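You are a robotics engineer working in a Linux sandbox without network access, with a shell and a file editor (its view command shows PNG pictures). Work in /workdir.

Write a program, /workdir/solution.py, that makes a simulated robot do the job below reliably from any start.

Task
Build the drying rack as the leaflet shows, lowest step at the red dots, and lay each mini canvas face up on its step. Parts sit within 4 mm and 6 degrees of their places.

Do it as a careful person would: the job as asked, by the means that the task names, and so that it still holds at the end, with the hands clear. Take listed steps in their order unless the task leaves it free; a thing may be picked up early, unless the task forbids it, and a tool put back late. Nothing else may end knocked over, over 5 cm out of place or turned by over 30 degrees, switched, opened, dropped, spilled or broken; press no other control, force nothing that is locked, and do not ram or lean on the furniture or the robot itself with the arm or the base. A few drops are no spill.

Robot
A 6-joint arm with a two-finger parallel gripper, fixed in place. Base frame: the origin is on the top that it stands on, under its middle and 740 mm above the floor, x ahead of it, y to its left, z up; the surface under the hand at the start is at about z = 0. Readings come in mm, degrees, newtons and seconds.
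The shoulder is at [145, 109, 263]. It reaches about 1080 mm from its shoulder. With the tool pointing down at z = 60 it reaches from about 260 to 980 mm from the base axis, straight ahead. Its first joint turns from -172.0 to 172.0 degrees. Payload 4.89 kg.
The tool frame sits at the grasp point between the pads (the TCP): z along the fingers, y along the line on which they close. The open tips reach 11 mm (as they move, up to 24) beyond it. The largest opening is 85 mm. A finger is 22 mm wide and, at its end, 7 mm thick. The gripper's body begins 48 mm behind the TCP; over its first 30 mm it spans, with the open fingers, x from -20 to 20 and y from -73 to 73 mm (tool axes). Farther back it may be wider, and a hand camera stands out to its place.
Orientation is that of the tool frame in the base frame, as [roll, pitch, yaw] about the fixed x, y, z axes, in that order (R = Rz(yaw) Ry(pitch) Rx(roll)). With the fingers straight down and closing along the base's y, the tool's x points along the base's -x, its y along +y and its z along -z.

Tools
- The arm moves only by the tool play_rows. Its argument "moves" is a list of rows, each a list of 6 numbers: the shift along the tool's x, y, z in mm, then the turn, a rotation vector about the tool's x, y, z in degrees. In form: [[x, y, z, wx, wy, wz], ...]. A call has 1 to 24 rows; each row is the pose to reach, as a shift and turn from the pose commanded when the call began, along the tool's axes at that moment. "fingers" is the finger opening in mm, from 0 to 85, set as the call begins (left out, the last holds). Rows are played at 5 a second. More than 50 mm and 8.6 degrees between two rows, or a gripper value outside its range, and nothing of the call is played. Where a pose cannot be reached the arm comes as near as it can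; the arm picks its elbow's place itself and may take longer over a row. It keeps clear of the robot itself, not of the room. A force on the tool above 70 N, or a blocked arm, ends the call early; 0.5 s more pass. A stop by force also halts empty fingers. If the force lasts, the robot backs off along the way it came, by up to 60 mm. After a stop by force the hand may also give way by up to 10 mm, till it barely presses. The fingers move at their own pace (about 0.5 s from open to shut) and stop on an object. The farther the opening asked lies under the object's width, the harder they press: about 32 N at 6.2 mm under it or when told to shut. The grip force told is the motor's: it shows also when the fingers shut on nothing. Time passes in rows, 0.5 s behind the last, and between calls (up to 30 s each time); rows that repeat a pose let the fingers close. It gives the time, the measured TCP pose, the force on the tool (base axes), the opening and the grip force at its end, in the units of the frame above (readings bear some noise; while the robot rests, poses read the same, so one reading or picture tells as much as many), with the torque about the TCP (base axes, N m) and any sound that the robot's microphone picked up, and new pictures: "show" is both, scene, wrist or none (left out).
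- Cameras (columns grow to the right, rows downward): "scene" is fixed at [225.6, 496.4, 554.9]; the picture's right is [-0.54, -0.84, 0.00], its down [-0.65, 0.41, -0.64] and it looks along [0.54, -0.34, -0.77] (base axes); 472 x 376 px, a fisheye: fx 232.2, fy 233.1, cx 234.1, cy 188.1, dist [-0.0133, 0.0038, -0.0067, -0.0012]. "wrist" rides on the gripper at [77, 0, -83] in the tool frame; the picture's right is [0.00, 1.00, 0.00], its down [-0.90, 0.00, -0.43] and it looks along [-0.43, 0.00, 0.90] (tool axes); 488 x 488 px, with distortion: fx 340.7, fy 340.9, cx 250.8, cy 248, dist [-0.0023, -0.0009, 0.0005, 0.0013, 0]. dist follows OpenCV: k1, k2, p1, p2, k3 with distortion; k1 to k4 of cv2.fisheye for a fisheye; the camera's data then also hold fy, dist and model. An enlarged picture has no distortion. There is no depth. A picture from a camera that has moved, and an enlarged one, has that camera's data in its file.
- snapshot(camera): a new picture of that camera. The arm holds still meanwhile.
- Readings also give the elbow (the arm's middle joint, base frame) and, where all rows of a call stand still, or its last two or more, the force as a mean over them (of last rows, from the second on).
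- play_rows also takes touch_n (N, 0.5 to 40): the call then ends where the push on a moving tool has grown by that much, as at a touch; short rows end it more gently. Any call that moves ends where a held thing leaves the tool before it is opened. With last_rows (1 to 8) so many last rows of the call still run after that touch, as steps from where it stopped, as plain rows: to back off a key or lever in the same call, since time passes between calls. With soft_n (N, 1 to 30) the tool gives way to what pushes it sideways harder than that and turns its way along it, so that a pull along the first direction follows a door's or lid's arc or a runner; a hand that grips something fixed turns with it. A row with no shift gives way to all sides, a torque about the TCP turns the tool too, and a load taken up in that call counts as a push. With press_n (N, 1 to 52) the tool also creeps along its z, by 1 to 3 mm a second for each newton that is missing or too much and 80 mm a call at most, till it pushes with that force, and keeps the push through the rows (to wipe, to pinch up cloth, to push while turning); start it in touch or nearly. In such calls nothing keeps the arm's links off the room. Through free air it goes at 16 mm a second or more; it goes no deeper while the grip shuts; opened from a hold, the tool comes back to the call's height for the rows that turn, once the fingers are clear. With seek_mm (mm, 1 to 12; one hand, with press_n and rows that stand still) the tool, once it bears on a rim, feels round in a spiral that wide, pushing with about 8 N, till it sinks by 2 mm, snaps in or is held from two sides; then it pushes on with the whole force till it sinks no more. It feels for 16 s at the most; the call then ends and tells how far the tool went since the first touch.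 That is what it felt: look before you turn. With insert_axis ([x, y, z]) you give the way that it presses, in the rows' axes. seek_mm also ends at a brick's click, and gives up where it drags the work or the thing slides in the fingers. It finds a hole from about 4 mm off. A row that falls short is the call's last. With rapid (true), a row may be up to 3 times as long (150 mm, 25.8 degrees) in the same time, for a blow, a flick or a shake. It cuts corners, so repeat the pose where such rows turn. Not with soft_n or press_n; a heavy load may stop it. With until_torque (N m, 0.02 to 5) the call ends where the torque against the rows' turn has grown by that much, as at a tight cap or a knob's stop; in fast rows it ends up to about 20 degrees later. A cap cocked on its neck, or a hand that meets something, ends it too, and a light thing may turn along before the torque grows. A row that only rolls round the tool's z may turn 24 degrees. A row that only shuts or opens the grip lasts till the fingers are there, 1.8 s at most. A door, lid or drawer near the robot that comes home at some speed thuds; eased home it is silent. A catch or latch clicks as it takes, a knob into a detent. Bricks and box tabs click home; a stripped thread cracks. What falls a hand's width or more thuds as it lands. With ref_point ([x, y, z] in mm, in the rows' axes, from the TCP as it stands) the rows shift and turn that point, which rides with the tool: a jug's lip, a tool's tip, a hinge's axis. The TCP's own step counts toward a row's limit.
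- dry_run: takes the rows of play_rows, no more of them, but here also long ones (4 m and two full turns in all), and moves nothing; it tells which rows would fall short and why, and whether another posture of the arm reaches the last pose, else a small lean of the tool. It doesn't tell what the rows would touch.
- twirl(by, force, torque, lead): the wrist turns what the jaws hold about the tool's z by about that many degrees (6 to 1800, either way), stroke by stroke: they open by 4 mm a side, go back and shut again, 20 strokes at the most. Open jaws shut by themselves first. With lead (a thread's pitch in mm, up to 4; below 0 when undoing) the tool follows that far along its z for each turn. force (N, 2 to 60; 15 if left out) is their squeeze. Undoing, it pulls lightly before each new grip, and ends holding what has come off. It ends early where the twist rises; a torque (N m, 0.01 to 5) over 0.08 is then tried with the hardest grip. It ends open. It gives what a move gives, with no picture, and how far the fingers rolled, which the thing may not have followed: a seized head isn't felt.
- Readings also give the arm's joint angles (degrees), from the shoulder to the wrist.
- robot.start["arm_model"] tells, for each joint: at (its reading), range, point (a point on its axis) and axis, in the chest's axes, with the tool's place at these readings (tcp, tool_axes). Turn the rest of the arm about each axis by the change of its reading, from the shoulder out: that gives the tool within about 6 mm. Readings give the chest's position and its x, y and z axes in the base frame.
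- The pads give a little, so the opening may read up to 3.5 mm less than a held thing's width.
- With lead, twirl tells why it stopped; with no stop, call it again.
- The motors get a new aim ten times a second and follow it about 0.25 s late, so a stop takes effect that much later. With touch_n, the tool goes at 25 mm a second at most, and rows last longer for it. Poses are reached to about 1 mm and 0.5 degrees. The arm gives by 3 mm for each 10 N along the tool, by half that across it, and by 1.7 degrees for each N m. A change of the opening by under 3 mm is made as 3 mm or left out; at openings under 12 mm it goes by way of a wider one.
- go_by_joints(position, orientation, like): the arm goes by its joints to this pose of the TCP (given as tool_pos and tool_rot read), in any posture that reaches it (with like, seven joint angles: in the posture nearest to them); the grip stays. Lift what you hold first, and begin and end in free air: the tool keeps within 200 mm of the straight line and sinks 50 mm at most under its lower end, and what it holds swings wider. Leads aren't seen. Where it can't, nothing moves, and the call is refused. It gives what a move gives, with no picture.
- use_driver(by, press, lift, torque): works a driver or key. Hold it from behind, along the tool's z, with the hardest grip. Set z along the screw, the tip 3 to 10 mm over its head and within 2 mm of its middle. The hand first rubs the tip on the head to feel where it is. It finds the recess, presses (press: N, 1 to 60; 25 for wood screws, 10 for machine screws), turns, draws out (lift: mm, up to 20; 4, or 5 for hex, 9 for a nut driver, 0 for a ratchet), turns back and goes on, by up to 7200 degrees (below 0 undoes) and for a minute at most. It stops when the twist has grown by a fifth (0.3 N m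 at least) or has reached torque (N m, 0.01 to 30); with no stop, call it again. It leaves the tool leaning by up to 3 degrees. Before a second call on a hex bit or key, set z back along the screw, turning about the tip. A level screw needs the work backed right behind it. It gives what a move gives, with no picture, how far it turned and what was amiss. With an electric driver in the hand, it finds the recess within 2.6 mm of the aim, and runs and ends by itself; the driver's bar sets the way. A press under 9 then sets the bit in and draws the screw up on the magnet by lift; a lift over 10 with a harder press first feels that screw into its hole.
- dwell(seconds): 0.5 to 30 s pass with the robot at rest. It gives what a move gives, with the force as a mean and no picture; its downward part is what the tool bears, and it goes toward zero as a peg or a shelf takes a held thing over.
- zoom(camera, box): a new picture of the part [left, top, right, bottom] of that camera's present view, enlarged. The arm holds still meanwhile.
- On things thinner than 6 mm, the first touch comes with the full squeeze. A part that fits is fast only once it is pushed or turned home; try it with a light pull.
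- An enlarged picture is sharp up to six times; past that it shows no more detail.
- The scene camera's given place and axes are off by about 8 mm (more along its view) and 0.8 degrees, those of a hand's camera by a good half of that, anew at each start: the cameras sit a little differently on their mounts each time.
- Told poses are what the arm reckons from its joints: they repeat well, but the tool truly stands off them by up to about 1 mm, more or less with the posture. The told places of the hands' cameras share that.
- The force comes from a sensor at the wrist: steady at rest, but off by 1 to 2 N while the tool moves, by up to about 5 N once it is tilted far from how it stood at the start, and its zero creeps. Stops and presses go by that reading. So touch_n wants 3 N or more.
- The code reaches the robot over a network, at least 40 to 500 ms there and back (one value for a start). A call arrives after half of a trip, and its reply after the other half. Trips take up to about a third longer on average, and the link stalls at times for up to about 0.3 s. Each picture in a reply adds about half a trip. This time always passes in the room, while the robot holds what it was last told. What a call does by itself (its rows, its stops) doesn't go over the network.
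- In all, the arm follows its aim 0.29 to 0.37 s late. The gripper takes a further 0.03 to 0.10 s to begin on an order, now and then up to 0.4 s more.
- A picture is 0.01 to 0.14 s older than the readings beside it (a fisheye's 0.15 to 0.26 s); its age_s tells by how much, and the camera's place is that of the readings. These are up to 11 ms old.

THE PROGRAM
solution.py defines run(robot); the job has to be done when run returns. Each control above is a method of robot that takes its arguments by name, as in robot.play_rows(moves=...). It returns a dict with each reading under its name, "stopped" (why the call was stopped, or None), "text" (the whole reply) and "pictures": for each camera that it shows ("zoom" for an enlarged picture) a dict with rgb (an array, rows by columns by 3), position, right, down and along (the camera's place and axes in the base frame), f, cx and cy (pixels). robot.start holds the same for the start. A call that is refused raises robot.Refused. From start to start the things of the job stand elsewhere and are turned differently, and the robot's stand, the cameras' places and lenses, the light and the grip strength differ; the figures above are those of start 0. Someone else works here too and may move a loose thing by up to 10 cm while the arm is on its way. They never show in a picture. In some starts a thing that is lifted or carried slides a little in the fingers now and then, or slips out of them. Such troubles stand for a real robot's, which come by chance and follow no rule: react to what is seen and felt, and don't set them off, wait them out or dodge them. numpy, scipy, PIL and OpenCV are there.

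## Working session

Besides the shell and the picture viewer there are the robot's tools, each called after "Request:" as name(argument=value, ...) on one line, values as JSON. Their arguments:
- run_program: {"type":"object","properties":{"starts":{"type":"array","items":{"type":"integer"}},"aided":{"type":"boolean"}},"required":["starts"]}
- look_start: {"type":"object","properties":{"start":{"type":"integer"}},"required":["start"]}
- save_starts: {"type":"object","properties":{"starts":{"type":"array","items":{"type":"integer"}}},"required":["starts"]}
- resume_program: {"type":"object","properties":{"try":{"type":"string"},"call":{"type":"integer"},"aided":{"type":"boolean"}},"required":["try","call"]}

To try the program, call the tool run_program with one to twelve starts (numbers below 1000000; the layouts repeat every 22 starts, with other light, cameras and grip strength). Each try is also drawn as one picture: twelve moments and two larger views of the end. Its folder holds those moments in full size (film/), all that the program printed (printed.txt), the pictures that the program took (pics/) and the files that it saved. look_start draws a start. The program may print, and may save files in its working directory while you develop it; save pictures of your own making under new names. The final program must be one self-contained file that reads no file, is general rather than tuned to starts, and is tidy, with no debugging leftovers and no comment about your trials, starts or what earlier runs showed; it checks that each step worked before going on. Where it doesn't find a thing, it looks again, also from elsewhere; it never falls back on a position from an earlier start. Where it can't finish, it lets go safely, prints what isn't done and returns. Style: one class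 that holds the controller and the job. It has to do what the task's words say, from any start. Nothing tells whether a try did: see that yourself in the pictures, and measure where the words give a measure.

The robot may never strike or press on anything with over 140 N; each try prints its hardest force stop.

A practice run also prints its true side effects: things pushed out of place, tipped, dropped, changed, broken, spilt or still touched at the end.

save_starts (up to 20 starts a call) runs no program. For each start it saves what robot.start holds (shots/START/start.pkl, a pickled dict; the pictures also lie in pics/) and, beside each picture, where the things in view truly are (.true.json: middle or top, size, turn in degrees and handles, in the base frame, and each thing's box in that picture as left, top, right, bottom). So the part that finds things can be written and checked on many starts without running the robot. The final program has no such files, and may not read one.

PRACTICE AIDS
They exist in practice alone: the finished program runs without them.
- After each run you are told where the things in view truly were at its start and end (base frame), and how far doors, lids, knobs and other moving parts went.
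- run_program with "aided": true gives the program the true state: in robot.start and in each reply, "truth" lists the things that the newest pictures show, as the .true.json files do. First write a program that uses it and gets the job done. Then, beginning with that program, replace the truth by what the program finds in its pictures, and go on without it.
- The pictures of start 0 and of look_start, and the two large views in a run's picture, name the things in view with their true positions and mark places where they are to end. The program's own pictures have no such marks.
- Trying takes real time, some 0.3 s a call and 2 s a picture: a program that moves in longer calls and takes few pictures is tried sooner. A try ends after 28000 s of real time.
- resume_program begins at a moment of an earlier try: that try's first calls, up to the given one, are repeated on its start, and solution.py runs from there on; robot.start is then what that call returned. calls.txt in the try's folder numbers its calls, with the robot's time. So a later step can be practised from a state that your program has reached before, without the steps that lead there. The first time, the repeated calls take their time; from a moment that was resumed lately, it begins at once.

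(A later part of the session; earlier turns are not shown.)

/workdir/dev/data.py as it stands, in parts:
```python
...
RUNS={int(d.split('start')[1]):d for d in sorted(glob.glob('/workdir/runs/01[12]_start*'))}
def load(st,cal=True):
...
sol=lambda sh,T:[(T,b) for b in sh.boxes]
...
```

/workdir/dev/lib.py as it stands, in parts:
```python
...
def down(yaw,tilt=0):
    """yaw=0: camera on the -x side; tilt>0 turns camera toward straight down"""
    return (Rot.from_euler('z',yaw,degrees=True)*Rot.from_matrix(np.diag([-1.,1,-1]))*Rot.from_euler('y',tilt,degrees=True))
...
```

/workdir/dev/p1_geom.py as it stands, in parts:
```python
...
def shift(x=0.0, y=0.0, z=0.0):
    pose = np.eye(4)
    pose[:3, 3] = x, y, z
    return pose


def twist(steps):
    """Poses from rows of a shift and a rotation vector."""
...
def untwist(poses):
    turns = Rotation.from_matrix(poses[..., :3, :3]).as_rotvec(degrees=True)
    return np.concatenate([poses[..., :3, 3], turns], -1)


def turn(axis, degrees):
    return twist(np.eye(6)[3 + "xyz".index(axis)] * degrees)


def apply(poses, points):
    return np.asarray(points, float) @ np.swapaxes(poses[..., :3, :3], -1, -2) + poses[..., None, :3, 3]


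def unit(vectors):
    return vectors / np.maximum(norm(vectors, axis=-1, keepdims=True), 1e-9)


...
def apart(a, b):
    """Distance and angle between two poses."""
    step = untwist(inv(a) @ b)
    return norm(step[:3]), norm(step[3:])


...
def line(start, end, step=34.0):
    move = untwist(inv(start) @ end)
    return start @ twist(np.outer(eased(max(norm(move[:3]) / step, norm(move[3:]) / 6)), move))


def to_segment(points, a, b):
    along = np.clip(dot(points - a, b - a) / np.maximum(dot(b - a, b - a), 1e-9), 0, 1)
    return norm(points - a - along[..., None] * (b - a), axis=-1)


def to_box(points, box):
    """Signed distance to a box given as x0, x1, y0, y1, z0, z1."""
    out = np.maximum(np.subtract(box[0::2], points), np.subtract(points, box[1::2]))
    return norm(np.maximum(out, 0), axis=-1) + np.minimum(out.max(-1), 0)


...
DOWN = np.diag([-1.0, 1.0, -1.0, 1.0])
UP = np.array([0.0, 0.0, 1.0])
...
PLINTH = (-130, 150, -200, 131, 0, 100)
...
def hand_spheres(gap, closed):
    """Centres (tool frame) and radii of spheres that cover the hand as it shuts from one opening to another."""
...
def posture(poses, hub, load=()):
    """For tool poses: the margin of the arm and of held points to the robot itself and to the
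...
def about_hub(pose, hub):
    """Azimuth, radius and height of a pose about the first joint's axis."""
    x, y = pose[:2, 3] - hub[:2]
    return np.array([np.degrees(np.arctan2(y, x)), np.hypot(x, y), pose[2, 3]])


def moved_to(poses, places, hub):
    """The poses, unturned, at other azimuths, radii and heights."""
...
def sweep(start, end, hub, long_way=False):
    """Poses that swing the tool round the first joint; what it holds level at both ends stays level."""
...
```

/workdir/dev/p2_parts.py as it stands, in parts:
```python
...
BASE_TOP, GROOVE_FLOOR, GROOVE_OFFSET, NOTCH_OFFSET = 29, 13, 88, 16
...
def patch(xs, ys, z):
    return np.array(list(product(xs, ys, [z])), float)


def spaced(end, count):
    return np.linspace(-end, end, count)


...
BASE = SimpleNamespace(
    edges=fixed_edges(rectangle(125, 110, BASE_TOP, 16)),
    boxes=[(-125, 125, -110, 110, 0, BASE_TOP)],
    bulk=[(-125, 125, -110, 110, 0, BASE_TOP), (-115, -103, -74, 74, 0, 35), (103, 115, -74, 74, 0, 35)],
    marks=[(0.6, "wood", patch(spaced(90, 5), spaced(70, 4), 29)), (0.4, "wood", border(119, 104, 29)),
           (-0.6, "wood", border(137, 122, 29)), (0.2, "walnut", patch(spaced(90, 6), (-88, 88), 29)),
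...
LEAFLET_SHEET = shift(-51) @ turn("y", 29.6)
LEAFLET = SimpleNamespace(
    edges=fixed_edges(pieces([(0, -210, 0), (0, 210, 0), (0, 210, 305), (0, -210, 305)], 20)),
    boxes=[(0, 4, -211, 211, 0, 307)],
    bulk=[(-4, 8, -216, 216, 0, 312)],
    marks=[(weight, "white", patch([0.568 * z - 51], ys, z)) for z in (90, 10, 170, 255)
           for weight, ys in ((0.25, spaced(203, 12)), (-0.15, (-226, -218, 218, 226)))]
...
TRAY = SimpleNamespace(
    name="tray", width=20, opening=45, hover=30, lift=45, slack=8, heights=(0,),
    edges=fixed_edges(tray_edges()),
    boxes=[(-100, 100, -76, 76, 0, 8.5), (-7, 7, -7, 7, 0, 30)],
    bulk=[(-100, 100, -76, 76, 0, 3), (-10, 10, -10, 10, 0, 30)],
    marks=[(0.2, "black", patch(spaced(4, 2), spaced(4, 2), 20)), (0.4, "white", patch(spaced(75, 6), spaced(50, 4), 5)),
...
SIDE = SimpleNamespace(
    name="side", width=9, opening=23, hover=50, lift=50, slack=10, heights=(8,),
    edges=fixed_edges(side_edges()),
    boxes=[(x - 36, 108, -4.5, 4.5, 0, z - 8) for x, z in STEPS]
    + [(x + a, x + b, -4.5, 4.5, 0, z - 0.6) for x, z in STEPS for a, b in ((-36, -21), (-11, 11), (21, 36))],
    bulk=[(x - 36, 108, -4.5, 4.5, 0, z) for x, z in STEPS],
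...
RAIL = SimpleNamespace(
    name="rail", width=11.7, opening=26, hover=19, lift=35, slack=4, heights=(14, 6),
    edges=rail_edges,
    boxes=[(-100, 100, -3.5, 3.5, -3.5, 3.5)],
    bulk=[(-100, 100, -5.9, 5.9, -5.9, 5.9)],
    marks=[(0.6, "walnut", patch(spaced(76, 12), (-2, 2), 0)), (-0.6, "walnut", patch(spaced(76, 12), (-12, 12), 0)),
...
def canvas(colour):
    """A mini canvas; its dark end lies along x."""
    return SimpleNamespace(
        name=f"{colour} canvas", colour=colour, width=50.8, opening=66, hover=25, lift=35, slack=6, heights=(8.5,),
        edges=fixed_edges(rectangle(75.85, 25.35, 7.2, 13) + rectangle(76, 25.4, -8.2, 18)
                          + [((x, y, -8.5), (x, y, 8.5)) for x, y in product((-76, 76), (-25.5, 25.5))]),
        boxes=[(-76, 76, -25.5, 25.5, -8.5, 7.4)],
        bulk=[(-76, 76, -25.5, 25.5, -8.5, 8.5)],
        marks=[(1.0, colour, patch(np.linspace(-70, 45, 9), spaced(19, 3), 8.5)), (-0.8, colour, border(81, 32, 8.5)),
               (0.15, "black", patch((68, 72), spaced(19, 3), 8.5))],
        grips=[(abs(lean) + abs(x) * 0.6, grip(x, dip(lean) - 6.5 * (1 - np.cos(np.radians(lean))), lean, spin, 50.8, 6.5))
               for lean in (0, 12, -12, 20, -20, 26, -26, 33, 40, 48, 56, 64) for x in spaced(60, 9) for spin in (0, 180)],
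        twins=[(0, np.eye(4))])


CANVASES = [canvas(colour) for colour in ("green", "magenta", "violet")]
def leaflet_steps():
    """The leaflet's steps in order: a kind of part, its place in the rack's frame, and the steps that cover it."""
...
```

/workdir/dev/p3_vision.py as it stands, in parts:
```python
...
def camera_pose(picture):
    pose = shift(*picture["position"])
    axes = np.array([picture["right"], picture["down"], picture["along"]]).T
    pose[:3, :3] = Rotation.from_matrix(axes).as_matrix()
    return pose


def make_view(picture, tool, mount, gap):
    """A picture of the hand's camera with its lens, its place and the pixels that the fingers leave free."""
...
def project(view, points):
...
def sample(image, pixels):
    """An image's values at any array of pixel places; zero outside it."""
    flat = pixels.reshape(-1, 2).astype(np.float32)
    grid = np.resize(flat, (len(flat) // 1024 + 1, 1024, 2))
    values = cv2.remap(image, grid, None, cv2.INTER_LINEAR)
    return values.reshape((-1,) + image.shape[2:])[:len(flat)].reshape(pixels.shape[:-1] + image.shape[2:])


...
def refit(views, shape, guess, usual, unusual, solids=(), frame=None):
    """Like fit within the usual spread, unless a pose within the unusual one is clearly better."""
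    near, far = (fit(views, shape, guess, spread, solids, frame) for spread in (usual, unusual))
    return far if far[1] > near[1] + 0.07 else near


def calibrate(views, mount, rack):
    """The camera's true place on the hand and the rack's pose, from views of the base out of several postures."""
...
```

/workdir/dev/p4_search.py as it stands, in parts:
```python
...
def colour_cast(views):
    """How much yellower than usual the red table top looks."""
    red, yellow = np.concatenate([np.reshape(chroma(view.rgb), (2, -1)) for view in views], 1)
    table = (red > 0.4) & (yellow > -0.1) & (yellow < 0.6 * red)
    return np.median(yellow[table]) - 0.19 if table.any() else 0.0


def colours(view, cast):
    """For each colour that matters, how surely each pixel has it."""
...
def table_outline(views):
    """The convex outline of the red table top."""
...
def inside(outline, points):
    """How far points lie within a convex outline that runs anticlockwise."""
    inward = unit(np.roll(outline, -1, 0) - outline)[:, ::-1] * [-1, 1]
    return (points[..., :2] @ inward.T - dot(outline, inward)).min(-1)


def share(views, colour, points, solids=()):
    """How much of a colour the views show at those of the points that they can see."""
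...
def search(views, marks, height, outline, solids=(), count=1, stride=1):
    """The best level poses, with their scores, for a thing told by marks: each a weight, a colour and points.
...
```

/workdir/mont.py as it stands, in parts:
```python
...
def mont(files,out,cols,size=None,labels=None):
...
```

View /workdir/start0/pics/000_scene.png

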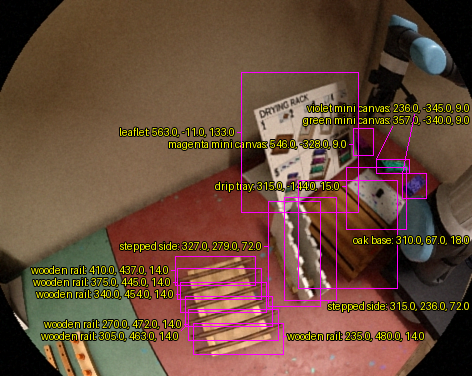

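```bash
cd /workdir && cat mont.py && cat > dev/t_leaf2.py <<'EOF'
exec(open('/workdir/dev/data.py').read())
ims=[];lab=[]
for st in RUNS:
    V,m,r,r0=load(st); S=V[:6]; cast=colour_cast(S)
    for v in S: v.colours=colours(v,cast)
    o=table_outline(S);so=sol(BASE,r)+[(np.eye(4),PLINTH)]
    f=search(S,LEAFLET.marks,0,o,so,1,3);T,q=fit(S,LEAFLET,f[0][0]@LEAFLET_SHEET,(25,25,0,0,0,5),frame=f[0][0])
    yy,zz=np.meshgrid(np.linspace(210,-210,420),np.linspace(305,0,305))
    P=apply(T,np.stack([0*yy,yy,zz],-1).reshape(-1,3)).reshape(305,420,3)
    v=max(V,key=lambda v:sample(v.free,project(v,P[::20,::20])).mean()*(v.tag=='survey'))
    ims.append(sample(v.rgb,project(v,P)).clip(0,255).astype(np.uint8));lab.append(st)
    print(st,round(q,2),untwist(inv(r)@f[0][0])[[0,1,5]],apply(inv(r),np.c_[o,0*o[:,0]])[:,:2].round().tolist())
mont(ims,'pics/m.png',4,420,lab)
EOF
python3 dev/t_leaf2.py
```

```text
import sys
from PIL import Image, ImageDraw
def mont(files,out,cols,size=None,labels=None):
    ims=[Image.open(f).convert('RGB') if isinstance(f,str) else Image.fromarray(f) for f in files]
    if size: ims=[i.resize((size,int(size*i.height/i.width)),Image.LANCZOS) for i in ims]
    w=max(i.width for i in ims);h=max(i.height for i in ims)
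    M=Image.new('RGB',(w*cols,h*((len(ims)+cols-1)//cols)))
    for k,i in enumerate(ims):
        if labels: ImageDraw.Draw(i).text((3,3),str(labels[k]),fill=(255,255,0))
        M.paste(i,(k%cols*w,k//cols*h))
    M.save(out)
if __name__=='__main__':
    mont(sys.argv[4:],sys.argv[1],int(sys.argv[2]),int(sys.argv[3]) or None,[f.split('/')[-1] for f in sys.argv[4:]])
10 0.78 [ 222.46 -119.89   -0.03] [[347.0, -597.0], [390.0, -559.0], [386.0, 582.0], [373.0, 595.0], [-388.0, 597.0], [-403.0, 566.0], [-429.0, -92.0], [-429.0, -580.0], [-399.0, -597.0]]
11 0.73 [190.52 -74.72   0.08] [[374.0, -596.0], [386.0, -584.0], [385.0, 583.0], [372.0, 596.0], [-381.0, 597.0], [-394.0, 584.0], [-429.0, -88.0], [-430.0, -583.0], [-394.0, -597.0]]
12 0.73 [191.12 -93.05   0.32] [[382.0, 595.0], [-431.0, 593.0], [-421.0, -597.0], [386.0, -593.0]]
13 0.76 [200.08  -3.87   0.04] [[383.0, 593.0], [-430.0, 593.0], [-424.0, -595.0], [386.0, -595.0]]
14 0.75 [227.11 -58.4   -3.04] [[389.0, -592.0], [387.0, 593.0], [-429.0, 596.0], [-427.0, -592.0]]
15 0.7 [209.67 -17.65   0.02] [[358.0, -599.0], [388.0, -556.0], [388.0, 581.0], [362.0, 598.0], [-382.0, 599.0], [-395.0, 587.0], [-431.0, -94.0], [-431.0, -582.0], [-416.0, -597.0]]
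16 0.7 [218.81 -92.85   0.31] [[383.0, 592.0], [-430.0, 594.0], [-423.0, -594.0], [387.0, -596.0]]
18 0.75 [200.13 -26.04  -2.88] [[387.0, -599.0], [385.0, 595.0], [-425.0, 600.0], [-426.0, -588.0], [-414.0, -597.0]]
19 0.72 [222.14 -41.78  -0.06] [[376.0, -596.0], [391.0, -577.0], [386.0, 584.0], [373.0, 597.0], [-388.0, 600.0], [-403.0, 568.0], [-429.0, -204.0], [-430.0, -582.0], [-415.0, -597.0]]
7 0.75 [ 209.19 -127.82    0.01] [[386.0, 595.0], [-427.0, 595.0], [-424.0, -593.0], [386.0, -596.0]]
8 0.7 [209.72  35.41   0.39] [[367.0, -600.0], [384.0, -583.0], [393.0, -407.0], [386.0, 582.0], [371.0, 597.0], [-390.0, 598.0], [-403.0, 585.0], [-430.0, -100.0], [-429.0, -582.0], [-412.0, -599.0]]
9 0.72 [215.85 -49.29  -2.97] [[373.0, -596.0], [386.0, -584.0], [387.0, 581.0], [353.0, 598.0], [-393.0, 597.0], [-408.0, 574.0], [-419.0, 394.0], [-431.0, -582.0], [-416.0, -597.0]]
```

View /workdir/pics/m.png

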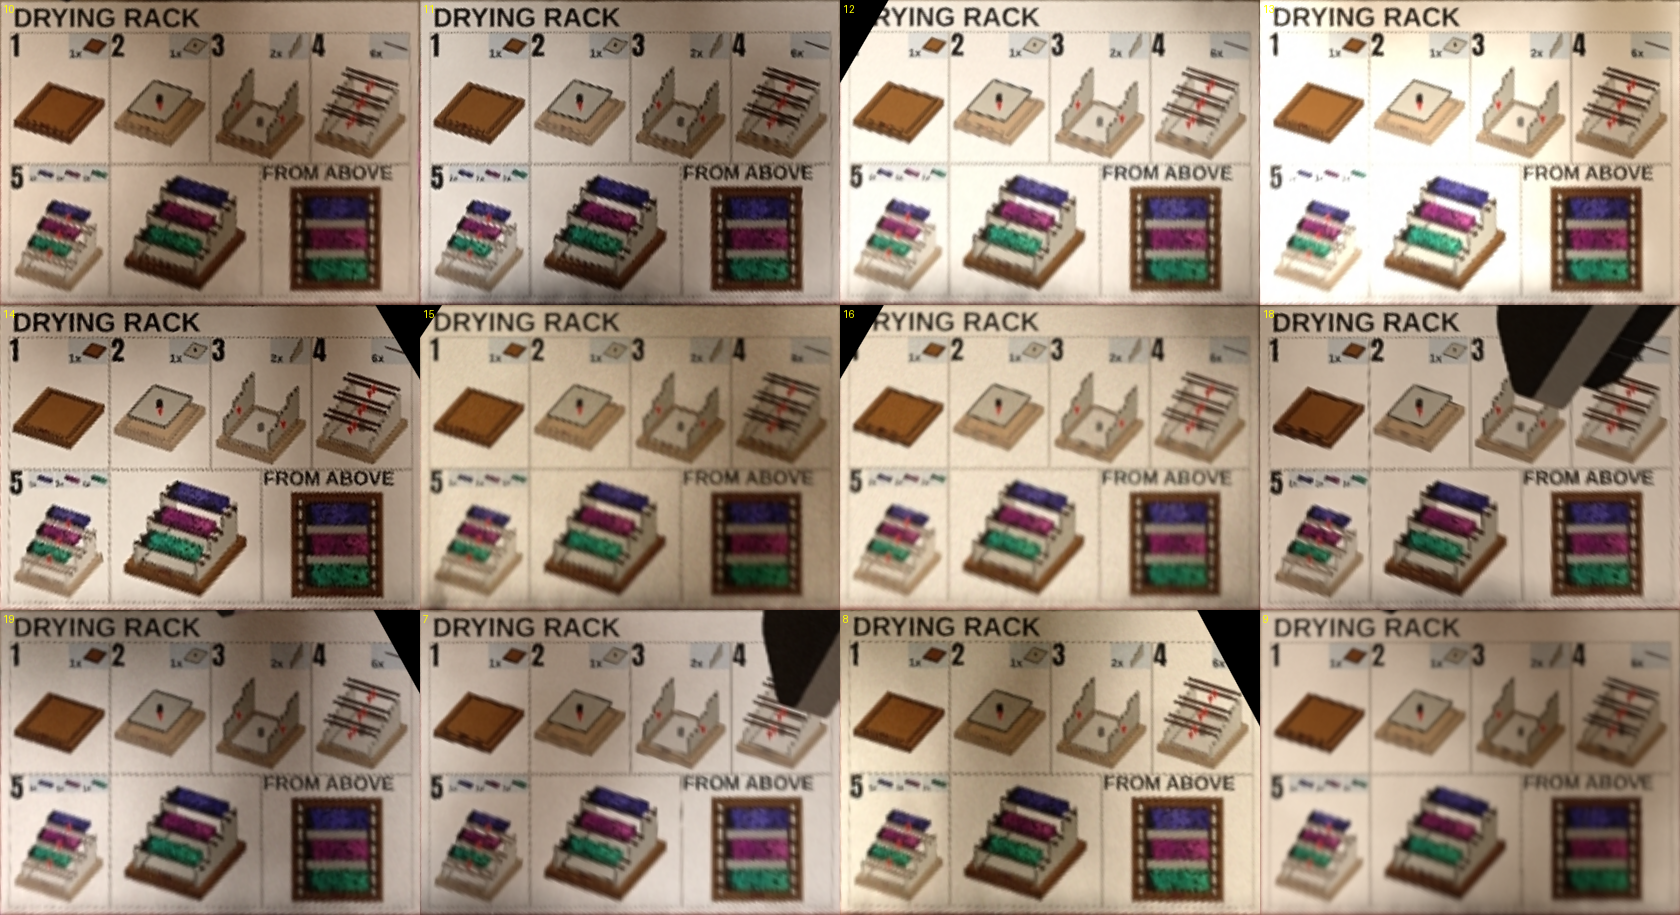

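```bash
cd /workdir && python3 - <<'EOF'
import pickle,json
s=pickle.load(open('shots/0/start.pkl','rb'))
print({k:(v if k not in('pictures','text','truth','arm_model') else '..') for k,v in s.items()})
print({k:(v if k!='joints' else v[0]) for k,v in s['arm_model'].items()} if isinstance(s['arm_model'],dict) else s['arm_model'][0])
EOF
ls runs/012_start7/pics | head -8; ls runs/012_start7/pics | wc -l; cat runs/012_start7/pics/$(ls runs/012_start7/pics | grep zoom | grep json | head -1); du -sh runs; df -h . | tail -1; cat dev/t_stop.py; grep -n touch runs/012_start7/calls.txt | head -3 | cut -c1-300; python3 - <<'EOF'
import pickle
L=pickle.load(open('/workdir/runs/012_start7/log.pkl','rb'))
for l in L:
    if l[0].endswith(('touch','down')) : print(l[0],l[2],l[5],l[6])
P=pickle.load(open('/workdir/runs/012_start7/pics.pkl','rb'));print(P[7][1]['rgb'].shape,P[7][4][:2])
EOF
```

```text
{'stopped': None, 'text': '..', 'time': 0.0, 'tool_pos': [441.9, -127.1, 259.3], 'tool_rot': [180.0, 0.0, 180.0], 'ft_force': [0.0, 0.0, 0.0], 'torque': [0.0, 0.0, 0.0], 'finger_gap': 85.2, 'grip_force': 0.0, 'joint angles': [-37.8, -9.2, 0.0, 126.7, 117.5, 90.1, -37.8], 'elbow': [11.1, 47.1, 683.0], 'chest position': [-0.1, -0.1, 263.1], 'chest axes': [[1.0, -0.0002, 0.0], [0.0002, 1.0, 0.0], [0.0, 0.0, 1.0]], 'pictures': '..', 'arm_model': '..'}
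{'at': [-37.8, -9.17, 0.0, 126.71, 117.54, 90.06, -37.78], 'range': [[-170.0, 170.0], [-95.0, 112.0], [0.0, 0.0], [2.0, 164.0], [-66.0, 273.0], [-170.0, 170.0], [-175.0, 175.0]], 'point': [[60.0, 0.0, 0.0], [144.6, 109.0, 0.0], [144.6, 109.0, 0.0], [10.8, 47.0, 419.6], [285.4, -166.0, 238.3], [363.3, -65.6, 238.3], [442.2, -127.0, 138.3]], 'axis': [[0.0, 0.0, 1.0], [0.6128, 0.7902, 0.0], [0.0, 0.0, 0.0], [0.6128, 0.7902, 0.0], [-0.6128, -0.7902, 0.0], [-0.7902, 0.6128, 0.0001], [-0.0007, -0.0007, -1.0]], 'slides': [False, False, False, False, False, False, False], 'tcp': [442.1, -127.1, -3.7], 'tool_axes': [[-1.0, 0.0003, 0.0007], [0.0003, 1.0, -0.0007], [-0.0007, -0.0007, -1.0]]}
000_scene.json
000_scene.png
000_wrist.json
000_wrist.png
005_wrist.json
005_wrist.png
008_wrist.json
008_wrist.png
98
{"position": [312.0, -132.1, 427.8], "right": [0.466, 0.8847, 0.001], "down": [0.8721, -0.4595, 0.1681], "along": [0.1491, -0.0775, -0.9858], "f": 473.6, "cx": 252.8, "cy": 325.1, "age_s": 0.02}794M	runs
/dev/vda        252G  2.2G   79G   3% /
exec(open('/workdir/dev/data.py').read())
hub=np.array([60.,0,263])
for st in RUNS:
    L=pickle.load(open(RUNS[st]+'/log.pkl','rb'))
    for i,l in enumerate(L):
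        if l[:2]==('plan','stop') and not(st==11 and i>200):
            p=L[i-1];T=shift(*p[2]);T[:3,:3]=Rotation.from_euler('xyz',p[3],degrees=True).as_matrix();P=posture(T,hub)
            print(st,round(p[1]),np.round(to_polar(T,hub)),'m %.0f roll %.0f'%(P.margin,P.roll),p[6][:150],[x for x in l[2].split('\n') if 'joint ang' in x])
drip tray down [268.9, -355.2, 32.5] [-1.3, -0.1, -0.4] None
drip tray touch [311.9, -133.2, 61.2] [-0.2, -0.7, -0.1] stopped in row 18: the force on the tool changed by as much as was asked; the commanded pose now lies on the row's line, as far along as the tool got
stepped side down [355.9, 42.0, 101.1] [-1.0, -0.2, 0.1] None
stepped side touch [316.1, -221.4, 106.1] [-0.8, -0.1, -0.3] stopped in row 19: the force on the tool changed by as much as was asked; the commanded pose now lies on the row's line, as far along as the tool got
stepped side down [348.5, 86.5, 101.1] [-0.6, -0.9, 0.3] None
stepped side touch [314.7, -45.3, 119.1] [-1.0, -0.3, -1.4] stopped in row 10: the force on the tool changed by as much as was asked; the commanded pose now lies on the row's line, as far along as the tool got
wooden rail down [162.0, 318.9, 33.7] [-0.7, -0.5, 0.4] None
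wooden rail touch [228.2, -145.2, 95.8] [-1.0, -1.2, -0.2] stopped in row 19: the force on the tool changed by as much as was asked; the commanded pose now lies on the row's line, as far along as the tool got
wooden rail down [195.6, 304.0, 33.5] [-0.9, -0.5, 0.3] None
wooden rail touch [257.1, -145.0, 96.4] [-1.0, -1.6, 1.5] stopped in row 19: the force on the tool changed by as much as was asked; the commanded pose now lies on the row's line, as far along as the tool got
wooden rail down [228.0, 289.1, 33.4] [-1.0, -0.5, 0.6] None
wooden rail touch [294.1, -145.2, 126.5] [-1.2, -0.3, 1.1] stopped in row 19: the force on the tool changed by as much as was asked; the commanded pose now lies on the row's line, as far along as the tool got
wooden rail down [262.0, 274.5, 33.4] [-0.8, -1.4, 0.9] None
wooden rail touch [325.9, -144.9, 126.5] [-0.7, -0.8, 1.2] stopped in row 19: the force on the tool changed by as much as was asked; the commanded pose now lies on the row's line, as far along as the tool got
wooden rail down [294.0, 260.4, 33.5] [-0.8, -0.8, 0.5] None
wooden rail touch [366.3, -145.4, 156.6] [-0.7, -0.4, 0.8] stopped in row 19: the force on the tool changed by as much as was asked; the commanded pose now lies on the row's line, as far along as the tool got
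wooden rail down [326.4, 245.2, 33.9] [-0.6, -0.5, 0.5] None
wooden rail touch [398.4, -145.4, 156.8] [-0.8, -0.4, 2.0] stopped in row 20: the force on the tool changed by as much as was asked; the commanded pose now lies on the row's line, as far along as the tool got
green mini canvas down [313.2, -544.2, 25.3] [-0.8, -0.2, 0.4] None
green mini canvas touch [237.7, -137.9, 108.7] [-1.8, -0.7, 1.8] stopped in row 18: the force on the tool changed by as much as was asked; the commanded pose now lies on the row's line, as far along as the tool got
magenta mini canvas down [512.3, -651.7, 23.8] [-1.0, 0.2, 0.8] None
magenta mini canvas touch [310.2, -133.5, 136.9] [-0.6, 0.2, 2.1] stopped in row 18: the force on the tool changed by as much as was asked; the commanded pose now lies on the row's line, as far along as the tool got
violet mini canvas down [148.3, -541.4, 23.5] [-0.6, 0.9, 1.2] None
violet mini canvas touch [382.5, -133.0, 166.8] [-0.2, 0.0, 0.9] stopped in row 19: the force on the tool changed by as much as was asked; the commanded pose now lies on the row's line, as far along as the tool got
(488, 488, 3) [{'name': 'drip tray', 'centre': [267.0, -355.0, 15.0], 'size': [152.0, 200.0, 30.0], 'yaw': -93.0, 'tilt': 0, 'foot_top_z': [0.0, 30.0]}, {'name': 'stepped side', 'centre': [344.0, 86.0, 72.0], 'size': [9.0, 216.0, 128.0], 'yaw': -83.0, 'tilt': 0, 'foot_top_z': [8.0, 136.0]}]
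```

```bash
cd /workdir && python3 - <<'EOF'
import re
p=open('dev/p2_parts.py').read()
p=p.replace('name="tray", width=20, opening=45, hover=30, lift=45, slack=8, heights=(0,),','name="tray", width=20, opening=42, hover=30, lift=45, slack=8, entry=12, heights=(0,),\n    corners=patch((-90, 90), (-70, 70), 0),')
p=p.replace('name="side", width=9, opening=23, hover=50, lift=50, slack=10, heights=(8,),','name="side", width=9, opening=22, hover=50, lift=50, slack=10, entry=22, heights=(8,),\n    corners=[(-100, 0, 0), (100, 0, 0), (70, 0, 100)],')
p=p.replace('name="rail", width=11.7, opening=26, hover=19, lift=35, slack=4, heights=(14, 6),','name="rail", width=11.7, opening=25, hover=19, lift=35, slack=4, entry=13, heights=(14, 6),\n    corners=patch((-88, 88), [0], 0),')
p=p.replace('width=50.8, opening=66, hover=25, lift=35, slack=6, heights=(8.5,),','width=50.8, opening=61, hover=25, lift=35, slack=6, entry=9,\n        heights=(8.5,), corners=patch((-70, 70), (-25, 25), 0),')
open('dev/p2_parts.py','w').write(p)
EOF
cat > dev/p5_job.py <<'EOF'


# ---------------------------------------------------------------- the controller and the job

ZOOM = [70, 15, 420, 365]
SURVEY = ((-68, 55), (-60, 0), (-20, 0), (20, 0), (60, 0), (72, -45))
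BASE_VIEWS = ((0, 400, (0, 0), 0), (75, 400, (0, 0), 0), (-75, 400, (0, 0), 0),
              (0, 340, (20, 0), 80), (0, 340, (-20, 0), -80), (0, 340, (0, 20), 0))
VIEW_TURNS = np.array(list(product(range(-40, 41, 10), range(-50, 31, 10), range(-180, 180, 30))))
LINK_RADII = (55, 55, 55, 45, 45, 45)
TOLERANCE, MOST_TRIES = 3.2, 6


class Trouble(Exception):
    """Something did not go as planned."""


def backed(poses, distance):
    """Tool poses drawn back in the plane of the fingers, as steeply upward as it allows."""
    poses, across = np.array(poses), poses[..., :3, 1]
    poses[..., :3, 3] += distance * unit(UP - across * across[..., 2:])
    return poses


def misfit(kind, pose, goal):
    """How far a part's corners are from where they should be."""
    return min(norm(apply(pose, kind.corners) - apply(goal @ twin, kind.corners), axis=1).max() for _, twin in kind.twins)


class Job:
    """The arm's controller and the job that it does."""

    def __init__(self, robot):
        self.robot, self.readings = robot, {}
        self.note(robot.start)
        self.aim = self.tool
        self.hub = np.add(robot.start["chest position"], robot.start["arm_model"]["point"][0])
        self.mount = inv(self.tool) @ camera_pose(robot.start["pictures"]["wrist"])
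        self.cast, self.table, self.rack = 0.0, None, None
        self.walls, self.things, self.held, self.hint = [], [], None, None
        self.steps = leaflet_steps()
        self.random = np.random.default_rng(0)

    # ------------------------------------------------------------ moving

    def note(self, reply):
        self.readings.update(reply)
        self.tool = shift(*self.readings["tool_pos"])
        self.tool[:3, :3] = Rotation.from_euler("xyz", self.readings["tool_rot"], degrees=True).as_matrix()
        self.gap = float(np.clip(self.readings["finger_gap"], 0, 85))

    def play(self, poses, **options):
        """Moves through the poses and tells whether nothing stopped the arm."""
        start, stopped = self.aim, None
        for first in range(0, len(poses), 24):
            part = np.array(poses[first:first + 24])
            self.note(self.robot.play_rows(moves=untwist(inv(self.aim) @ part).tolist(), **options))
            self.aim, stopped = part[-1], self.readings["stopped"]
            if stopped:
                break
        if not stopped and apart(self.aim, self.tool)[0] > 1.5:
            self.note(self.robot.play_rows(moves=[[0] * 6] * 2))
        if stopped or apart(self.aim, self.tool)[0] > 1.5 or apart(self.aim, start)[0] > 100:
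            self.aim = self.tool
        if self.held and self.gap < self.held.kind.width - 4.5:
            lost, self.held = self.held, None
            self.hint = (self.tool @ lost.grip)[:3, 3]
            raise Trouble(f"the {lost.kind.name} slipped out")
        return not stopped

    def move(self, goal, step=34.0):
        if not self.play(line(self.aim, goal, step)):
            raise Trouble(self.readings["stopped"])

    def feel(self, goal, force=5):
        """Moves slowly until something is touched and tells how far is left to go."""
        self.play(line(self.aim, goal, 1.6), touch_n=force)
        return apart(self.tool, goal)[0]

    def fingers(self, opening):
        self.play([self.aim] * 3, fingers=opening)

    def room(self, poses, gaps=None, load=None, skip=None):
        """For tool poses, the margins to the robot itself and to everything around it."""
        if load is None:
            load = apply(self.held.grip, self.held.kind.edges(500 * UP).mean(1)[::2]) if self.held else np.zeros((0, 3))
        own, links = posture(poses, self.hub, load)
        centres, radii = hand_spheres(*(gaps or (self.gap, self.gap)))
        points = np.concatenate([apply(poses, np.vstack([centres, load])), links], -2)
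        free = points[..., 2]
        for corner, inward in self.walls:
            free = np.minimum(free, (points[..., :2] - corner) @ inward)
        for thing in self.things:
            if thing is not skip:
                local = apply(inv(thing.pose), points)
                free = np.min([free, *(to_box(local, box) for box in thing.kind.bulk)], 0)
        return np.array([own, (free - np.r_[radii, np.zeros(len(load)), LINK_RADII]).min(-1)])

    def routes(self, goal):
        """Ways up, round and down to a pose, the short ones first."""
        ends = np.array([self.aim, goal])
        places = np.array([about_hub(end, self.hub) for end in ends])
        heights = {tuple(np.maximum(places[:, 2], height)) for height in (170, 220, 270, 320, 380, 450, 520)}
        outward = list(product((0, 70, 150, -80, -170), repeat=2))
        for height, out, long_way in sorted(product(heights, outward, (False, True)),
                                            key=lambda way: sum(way[0]) + np.abs(way[1]).sum() + 250 * way[2]):
            up, over = moved_to(ends, np.c_[places[:, 0], places[:, 1] + out, height], self.hub)
            legs = (line(ends[0], up), sweep(up, over, self.hub, long_way), line(over, goal))
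            yield np.concatenate([leg for leg in legs if max(apart(leg[0], leg[-1])) > 1e-3] + [[goal]])

    def reachable(self, path):
        rows = path[np.linspace(0, len(path) - 1, min(len(path), 24)).round().astype(int)]
        try:
            return "would fall short" not in self.robot.dry_run(moves=untwist(inv(self.aim) @ rows).tolist())["text"]
        except self.robot.Refused:
            return True

    def travel(self, goal):
        """Goes to a pose by the shortest way that keeps clear of everything."""
        ends = np.array([self.aim, goal])
        at_ends = self.room(ends)
        wanted = np.array([[15], [35 if self.held else 25]])
        tight = []
        for path in self.routes(goal):
            away = norm(path[:, :3, 3] - ends[:, None, :3, 3], axis=-1)
            needed = np.minimum((at_ends[..., None] - 2 + [[[0.05]], [[0.15]]] * away).min(1), wanted)
            lack = (needed - self.room(path)).max()
            if lack > 0:
                tight.append((lack, path))
            elif self.reachable(path):
                break
        else:
            usable = (path for lack, path in sorted(tight, key=lambda way: way[0])[:8] if lack < 12 and self.reachable(path))
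            path = next(usable, None)
        if path is None:
            raise Trouble("there is no clear way")
        if not self.play(path):
            raise Trouble(self.readings["stopped"])

    # ------------------------------------------------------------ looking

    def look(self, zoom=False):
        reply = self.robot.zoom(camera="wrist", box=ZOOM) if zoom else self.robot.snapshot(camera="wrist")
        self.note(reply)
        view = make_view(reply["pictures"]["zoom" if zoom else "wrist"], self.tool, self.mount, self.gap)
        view.colours = colours(view, self.cast)
        return view

    def look_at(self, target, distance, tilt=(0, 0), spin=0):
        """An enlarged view of a point, tilted and spun about as asked."""
        azimuth = about_hub(shift(*target), self.hub)[0]
        zeros = np.zeros((len(VIEW_TURNS), 5))
        cameras = (shift(*target) @ turn("z", azimuth) @ twist(np.c_[zeros[:, :3], VIEW_TURNS[:, :2], zeros[:, 0]])
                   @ twist(np.c_[zeros, VIEW_TURNS[:, 2]]) @ DOWN @ turn("z", 90) @ shift(z=-distance) @ turn("x", -10))
        poses = cameras @ inv(self.mount)
        costs = norm(VIEW_TURNS[:, :2] - tilt, axis=1) + abs((VIEW_TURNS[:, 2] - spin + 180) % 360 - 180) / 4
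        costs += 3 * np.maximum([[25], [45]] - self.room(poses), 0).sum(0)
        for attempt in range(3):
            chosen = poses[costs.argmin()]
            try:
                self.travel(chosen)
                return self.look(zoom=True)
            except Trouble:
                if attempt == 2:
                    raise
                costs += 200 * (norm(poses[:, :3, 3] - chosen[:3, 3], axis=1) < 70)

    def look_round(self, target, distance):
        return [self.look_at(target, distance, tilt) for tilt in ((-12, 0), (12, 0))]

    def survey(self, offset=0):
        """Views of the whole table from high up."""
        views = []
        for azimuth, spin in SURVEY[::1 if about_hub(self.aim, self.hub)[0] < 0 else -1]:
            self.travel(shift(*self.hub[:2]) @ turn("z", azimuth + offset) @ shift(360, 0, 600)
                        @ turn("y", 3) @ DOWN @ turn("z", spin))
            views.append(self.look())
        return views

    def solids(self, skip=None):
        return [(np.eye(4), PLINTH)] + [(thing.pose, box) for thing in self.things if thing is not skip
                                        for box in thing.kind.boxes]

    def find_rack(self, views):
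        """Finds the table, the leaflet and the base, and measures the camera's place on the hand by the base."""
        self.cast = colour_cast(views)
        for view in views:
            view.colours = colours(view, self.cast)
        self.table = table_outline(views)
        self.walls = [(a, unit(b - a)[::-1] * [-1, 1]) for a, b in zip(self.table, np.roll(self.table, -1, 0))
                      if norm(b - a) > 300 and to_segment(self.hub[:2], a, b) > 300]
        self.things = []
        bases = [pose for pose, score in search(views, BASE.marks, 0, self.table, self.solids(), 1, 2) if score > 0.9]
        if not bases:
            raise Trouble("the base is not to be seen")
        base = SimpleNamespace(kind=BASE, pose=bases[0])
        self.things.append(base)
        for foot, _ in search(views, LEAFLET.marks, 0, self.table, self.solids(), 1, 3):
            sheet, _ = fit(views, LEAFLET, foot @ LEAFLET_SHEET, (25, 25, 0, 0, 0, 5), frame=foot)
            self.things.append(SimpleNamespace(kind=LEAFLET, pose=sheet))
        close = [self.look_at(apply(base.pose, [(0, aside, BASE_TOP)])[0], distance, tilt, spin)
                 for aside, distance, tilt, spin in BASE_VIEWS]
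        rim = apply(base.pose, BASE.edges(UP).mean(1))
        far = [view for view in views if sample(view.free, project(view, rim)).mean() > 0.7]
        mount, pose, quality = calibrate(close + far, self.mount, base.pose)
        dots = [share(close, "red", apply(pose @ turn("z", spin), BASE.marks[-1][2])) for spin in (0, 180)]
        if quality < 0.5 or abs(dots[0] - dots[1]) < 0.2:
            raise Trouble("the base or its red dots cannot be made out")
        self.mount = mount
        self.rack = base.pose = pose @ turn("z", 180 * np.argmax(dots))
        for view in views:
            view.camera = view.tool @ mount

    def loose(self, kind):
        """The known parts of a kind that are not in their places."""
        return [thing for thing in self.things
                if thing.kind is kind and not any(step.thing is thing for step in self.steps)]

    def missing(self, kind):
        return sum(step.kind is kind and not step.thing for step in self.steps) - len(self.loose(kind))

    def forget(self, thing):
        self.things = [other for other in self.things if other is not thing]

    def candidates(self, views, kind, count):
        found = [one for height in kind.heights for one in search(views, kind.marks, height, self.table, self.solids(), count)]
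        return sorted(found, key=lambda one: -one[1])

    def inspect(self, kind, centre, distance=340):
        """Looks closely round a point and notes the missing parts of a kind that lie there."""
        views = self.look_round([*centre[:2], kind.boxes[0][5] + kind.heights[0]], distance)
        for guess, score in self.candidates(views, kind, self.missing(kind) + 1):
            known = [apart(thing.pose, guess)[0] for thing in self.things if thing.kind is kind]
            if score > 0.45 and self.missing(kind) > 0 and min(known, default=99) > 15:
                pose, quality = fit(views, kind, guess, (12, 8, 0, 0, 0, 4), self.solids())
                if quality > 0.36:
                    self.things.append(SimpleNamespace(kind=kind, pose=self.right_way(views, kind, pose)))

    def right_way(self, views, kind, pose):
        """A canvas's pose with its dark end along x."""
        if not hasattr(kind, "colour"):
            return pose
        return min((pose, pose @ turn("z", 180)), key=lambda one: share(
            views, kind.colour, apply(one, patch((64, 68, 72), spaced(19, 5), 8.5))))

    def find(self, kind, views):
        """Inspects the likeliest places in the survey's views until no part of the kind is missing."""
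        places = [pose[:3, 3] for pose, _ in self.candidates(views, kind, self.missing(kind) + 2)]
        for _ in range(3):
            if self.missing(kind) <= 0 or not places:
                return
            group = [place for place in places[:len(kind.heights) * self.missing(kind)] if norm(place - places[0]) < 200]
            centre = np.mean(group, 0) if len(group) > 2 else places[0]
            self.inspect(kind, centre)
            places = [place for place in places if norm(place - centre) > 100]

    def nearest_loose(self, kind):
        """A part of the kind to take next; it looks where one was last seen, and then everywhere."""
        if self.missing(kind) > 0 and self.hint is not None:
            hint, self.hint = self.hint, None
            self.inspect(kind, hint, 420)
        if not self.loose(kind):
            self.find(kind, self.survey(self.random.uniform(-6, 6)))
        if not self.loose(kind):
            raise Trouble(f"no {kind.name} is to be seen")
        return min(self.loose(kind), key=lambda thing: apart(thing.pose, self.rack)[0])

    def review(self, steps):
        """Checks that the parts of these steps are in their places, and reopens the steps where they are not."""
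        views = self.look_round(apply(self.rack, [(0, 0, 90)])[0], 340)
        for step in steps:
            thing = step.thing
            thing.pose, quality = refit(views, thing.kind, thing.pose, (2, 2, 1, 1, 0.7, 1), (12, 10, 8, 6, 5, 6),
                                        self.solids(thing))
            if quality < 0.33:
                self.forget(thing)
                step.thing, self.hint = None, thing.pose[:3, 3]
            elif misfit(thing.kind, thing.pose, self.rack @ step.place) > TOLERANCE:
                step.thing = None

    # ------------------------------------------------------------ handling

    def grip_costs(self, thing, poses):
        """For poses of a part, how awkward each of its grips is there; infinite where one cannot be used."""
        kind = thing.kind
        tools = np.array(poses)[:, None] @ np.array([grip for _, grip in kind.grips])
        tools = np.array([tools, backed(tools, kind.hover), shift(z=kind.lift) @ tools])
        own, free = self.room(tools, (kind.opening, kind.width), np.zeros((0, 3)), thing).min(1)
        costs = 3 * np.maximum(18 - own, 0) + 6 * np.maximum(5 - free, 0)
        return np.where((own > 1) & (free > -0.5), costs, np.inf)

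    def plan(self, thing, goal, chance):
        """The best grip for taking a part to a goal and the pose to leave it in, if need be on the table first."""
        kind = thing.kind
        plain = np.array([cost for cost, _ in kind.grips]) + chance * self.random.random(len(kind.grips))
        here = plain + self.grip_costs(thing, [thing.pose])[0]
        if goal is not None:
            goals = [goal @ twin for _, twin in kind.twins]
            there = self.grip_costs(thing, goals) + [[cost] for cost, _ in kind.twins]
            twin, grip = np.unravel_index((here + there).argmin(), there.shape)
            if np.isfinite(here[grip] + there[twin, grip]):
                return kind.grips[grip][1], goals[twin], True
        spots = self.free_spots(thing)
        between = self.grip_costs(thing, spots)
        onward = (plain + between + there.min(0)).min(1) if goal is not None else 0
        costs = (here + between).min(1) + onward
        if not np.isfinite(costs.min()):
            raise Trouble(f"the {kind.name} cannot be gripped")
        return kind.grips[(here + between[costs.argmin()]).argmin()][1], spots[costs.argmin()], False

    def free_spots(self, thing):
        """Poses on the bare table, within easy reach, at which a part can be set down."""
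        spots = np.array([shift(*self.hub[:2]) @ turn("z", azimuth) @ shift(radius, 0, -thing.kind.bulk[0][4]) @ turn("z", spin)
                          for azimuth, radius, spin in product(range(-90, 91, 8), range(360, 681, 40), range(0, 360, 45))])
        points = apply(spots, thing.kind.edges(500 * UP).mean(1)[::3])
        free = inside(self.table, points)
        for other in self.things:
            if other is not thing:
                free = np.min([free, *(to_box(apply(inv(other.pose), points), box) for box in other.kind.bulk)], 0)
        costs = norm(spots[:, :3, 3] - thing.pose[:3, 3], axis=1) / 20 - np.minimum(free.min(1), 90)
        return spots[[k for k in np.argsort(costs)[:32] if free[k].min() > 35] or [costs.argmin()]]

    def feel_grip(self):
        """Looks how the held part sits between the fingers."""
        held = self.held
        pose, _ = refit([self.look()], held.kind, self.tool @ held.grip,
                        (1.5, 0.3, 1.2, 0.2, 0.5, 0.4), (10, 0.5, 26, 0.3, 12, 0.5), frame=self.tool)
        held.grip = inv(self.tool) @ pose

    def pick(self, thing, grip):
        """Takes a part, once a look from just above shows that it is still there."""
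        kind = thing.kind
        self.fingers(kind.opening)
        self.travel(backed(thing.pose @ grip, kind.hover + 30))
        self.move(backed(thing.pose @ grip, kind.hover), 8)
        pose, quality = fit([self.look()], kind, thing.pose, (2.5, 3, 0, 0, 0, 1.5), self.solids(thing))
        if quality > 0.35:
            thing.pose = pose
            self.move(backed(pose @ grip, kind.hover), 8)
        if quality > 0.35 and self.feel(pose @ grip) < 1.5:
            self.fingers(kind.width - 7)
            if abs(self.gap + 1.5 - kind.width) < 3:
                self.forget(thing)
                self.held = SimpleNamespace(kind=kind, grip=inv(grip), origin=pose)
                self.move(shift(z=kind.lift) @ self.aim, 6)
                return
            self.fingers(kind.opening)
        self.move(backed(self.aim, kind.hover + 30), 10)
        self.forget(thing)
        self.hint = thing.pose[:3, 3]
        raise Trouble(f"the {kind.name} is not where it was")

    def seat(self, goal):
        """Lowers the held part until it bears, shifting it a little where it catches; tells whether it got down."""
        kind = self.held.kind
        for x, y in ((0, 0), (1.3, 0), (-1.3, 0), (0, 1.2), (0, -1.2), (2.5, 0), (-2.5, 0)):
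            tool = goal @ shift(x, y) @ inv(self.held.grip)
            self.move(shift(z=kind.entry) @ tool, 8)
            for force in (5, 8, 8):
                height = self.tool[2, 3]
                self.feel(shift(z=tool[2, 3] - 4 - self.aim[2, 3]) @ self.aim, force)
                if self.tool[2, 3] < tool[2, 3] + 2:
                    return True
                if height - self.tool[2, 3] < 1:
                    break
            self.move(shift(z=kind.entry) @ tool, 8)
        return False

    def release(self):
        """Opens the fingers, draws the hand back and notes where the part was left."""
        held, self.held = self.held, None
        thing = SimpleNamespace(kind=held.kind, pose=self.tool @ held.grip)
        self.things.append(thing)
        self.fingers(held.kind.opening)
        self.move(backed(self.aim, held.kind.hover + 25), 10)
        return thing

    def carry(self, thing, grip, goal):
        """Takes a part to a goal; one that slides far on being lifted is put back for a new grip."""
        kind = thing.kind
        self.pick(thing, grip)
        self.feel_grip()
        if apart(self.held.grip, inv(grip))[0] > kind.slack and self.seat(self.held.origin):
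            self.release()
            raise Trouble(f"the {kind.name} slid in the fingers")
        self.travel(shift(z=kind.lift) @ goal @ inv(self.held.grip))
        self.feel_grip()
        if not self.seat(goal):
            raise Trouble(f"the {kind.name} does not go down")
        return self.release()

    def let_go(self):
        """Puts a held part back where it came from or, failing that, down on what is under it."""
        try:
            if self.held:
                self.travel(shift(z=self.held.kind.lift) @ self.held.origin @ inv(self.held.grip))
                self.feel_grip()
        except Trouble as trouble:
            print("Putting back:", trouble)
        try:
            if self.held:
                self.feel(shift(z=-self.aim[2, 3]) @ self.aim)
                self.release()
        except Trouble as trouble:
            print("Letting go:", trouble)

    # ------------------------------------------------------------ the job

    def exposed(self):
        """The steps that are done and whose parts nothing lies on."""
        return [step for step in self.steps if step.thing and not any(self.steps[k].thing for k in step.covers)]

    def next_step(self):
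        """The first open step that is still worth a try and needs no step that is open."""
        blocked = set()
        for k, step in enumerate(self.steps):
            if not step.thing:
                if k not in blocked and step.tries < MOST_TRIES:
                    return step
                blocked.update(step.covers)
        return None

    def do(self, step):
        step.tries += 1
        thing = self.nearest_loose(step.kind)
        grip, goal, final = self.plan(thing, self.rack @ step.place, 8 * (step.tries - 1))
        thing = self.carry(thing, grip, goal)
        if final:
            step.thing = thing
            self.review([step])

    def prepare(self):
        """Finds the base and the parts, from other places if the first look is not enough."""
        self.move(shift(z=max(380 - self.aim[2, 3], 0)) @ self.aim)
        for offset in (0, 6, -6):
            try:
                views = self.survey(offset)
                self.find_rack(views)
                for kind in (RAIL, SIDE, TRAY, *CANVASES):
                    self.find(kind, views)
            except Trouble as trouble:
                print("Looking round:", trouble)
            if self.rack is not None:
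                return

    def build(self):
        while step := self.next_step():
            try:
                self.do(step)
                if not self.next_step() or self.next_step().kind is CANVASES[0] and step.kind is RAIL:
                    self.review(self.exposed())
            except Trouble as trouble:
                print(f"Taking up the {step.kind.name} again: {trouble}")
                self.let_go()

    def run(self):
        try:
            self.prepare()
            if self.rack is not None:
                self.build()
        except (Trouble, self.robot.Refused) as trouble:
            print("Giving up:", trouble)
            self.let_go()
        undone = [step.kind.name for step in self.steps if not step.thing]
        print("Not in place: " + ", ".join(undone) if undone else "The rack is built and the canvases lie on it.")


def run(robot):
    Job(robot).run()
EOF
cat > dev/hooks.py <<'EOF'


# ---- practice hooks (not part of the final file)
import pickle, time, traceback
LOG = []
def _truth(job):
    return [(t['name'], t['centre'], t['yaw'], t['tilt'], t['foot_top_z']) for t in job.readings.get('truth') or []]
def _wrap(name, show):
    inner = getattr(Job, name)
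    def outer(self, *a, **k):
        t0 = time.process_time(); r = err = None
        try:
            r = inner(self, *a, **k); return r
        except Exception as e:
            err = repr(e); raise
        finally:
            try: extra = show(self, a, k, r)
            except Exception as e: extra = repr(e)
            LOG.append(dict(f=name, t=self.readings['time'], cpu=time.process_time() - t0, tool=self.tool.copy(), gap=self.gap, force=self.readings['ft_force'], stopped=self.readings['stopped'], err=err, x=extra, truth=_truth(self), calls=CALLS[0]))
    setattr(Job, name, outer)
CALLS = [0]; NV = [0]
def _view(s, a, k, r):
    r.n = NV[0]; NV[0] += 1
    return dict(n=r.n, png=cv2.imencode('.png', r.rgb.astype(np.uint8))[1], focal=r.focal, centre=r.centre, dist=r.dist, mount=s.mount, cast=s.cast)
_things = lambda s: [(getattr(t.kind, 'name', 'base' if t.kind is BASE else 'leaflet'), t.pose.copy(), any(p.thing is t for p in s.steps)) for t in s.things]
_wrap('look', _view)
_wrap('play', lambda s, a, k, r: dict(n=len(a[0]), opt=k, goal=np.array(a[0][-1])))
_wrap('reachable', lambda s, a, k, r: r)
_wrap('travel', lambda s, a, k, r: None)
_wrap('find_rack', lambda s, a, k, r: dict(rack=s.rack, mount=s.mount, table=s.table, things=_things(s)))
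_wrap('inspect', lambda s, a, k, r: dict(kind=a[0].name, things=_things(s)))
_wrap('review', lambda s, a, k, r: dict(things=_things(s)))
_wrap('plan', lambda s, a, k, r: dict(kind=a[0].kind.name, pose=a[0].pose, r=r))
_wrap('pick', lambda s, a, k, r: dict(kind=a[0].kind.name))
_wrap('feel_grip', lambda s, a, k, r: dict(kind=s.held.kind.name, grip=s.held.grip.copy()))
_wrap('seat', lambda s, a, k, r: dict(kind=s.held.kind.name, ok=r, left=(s.tool @ s.held.grip - a[0])[:3, 3]))
_wrap('release', lambda s, a, k, r: dict(kind=r.kind.name, pose=r.pose))
_wrap('do', lambda s, a, k, r: dict(kind=a[0].kind.name, ok=bool(a[0].thing)))
_fit = fit
def fit(views, shape, guess, spread, solids=(), frame=None):
    r = _fit(views, shape, guess, spread, solids, frame)
    LOG.append(dict(f='fit', kind=getattr(shape, 'name', 'other'), views=[v.n for v in views], guess=guess, spread=spread, solids=list(solids), frame=frame, pose=r[0], q=r[1]))
    return r
_search = search
def search(views, marks, height, *a, **k):
    r = _search(views, marks, height, *a, **k)
    LOG.append(dict(f='search', views=[v.n for v in views], colour=marks[0][1], height=height, r=r)); return r
class _Count:
    def __init__(s, robot): s._r = robot
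    def __getattr__(s, n):
        v = getattr(s._r, n)
        if n in ('start', 'Refused'): return v
        def call(**k):
            CALLS[0] += 1; return v(**k)
        return call
def run(robot):
    try: Job(_Count(robot)).run()
    except Exception: print(traceback.format_exc()[-900:])
    finally: pickle.dump(LOG, open('log.pkl', 'wb'))
EOF
cat > dev/build.sh <<'EOF'
#!/bin/sh
# build.sh [final]
cd /workdir/dev
cat p1_geom.py p2_parts.py p3_vision.py p4_search.py p5_job.py > ../solution.py
[ "$1" = final ] || cat hooks.py >> ../solution.py
cd .. && python3 -c "import solution" && rm -rf __pycache__ && wc -l solution.py
EOF
chmod +x dev/build.sh; cp solution.py dev/collect_full.py; dev/build.sh
```

```text
1181 solution.py
```

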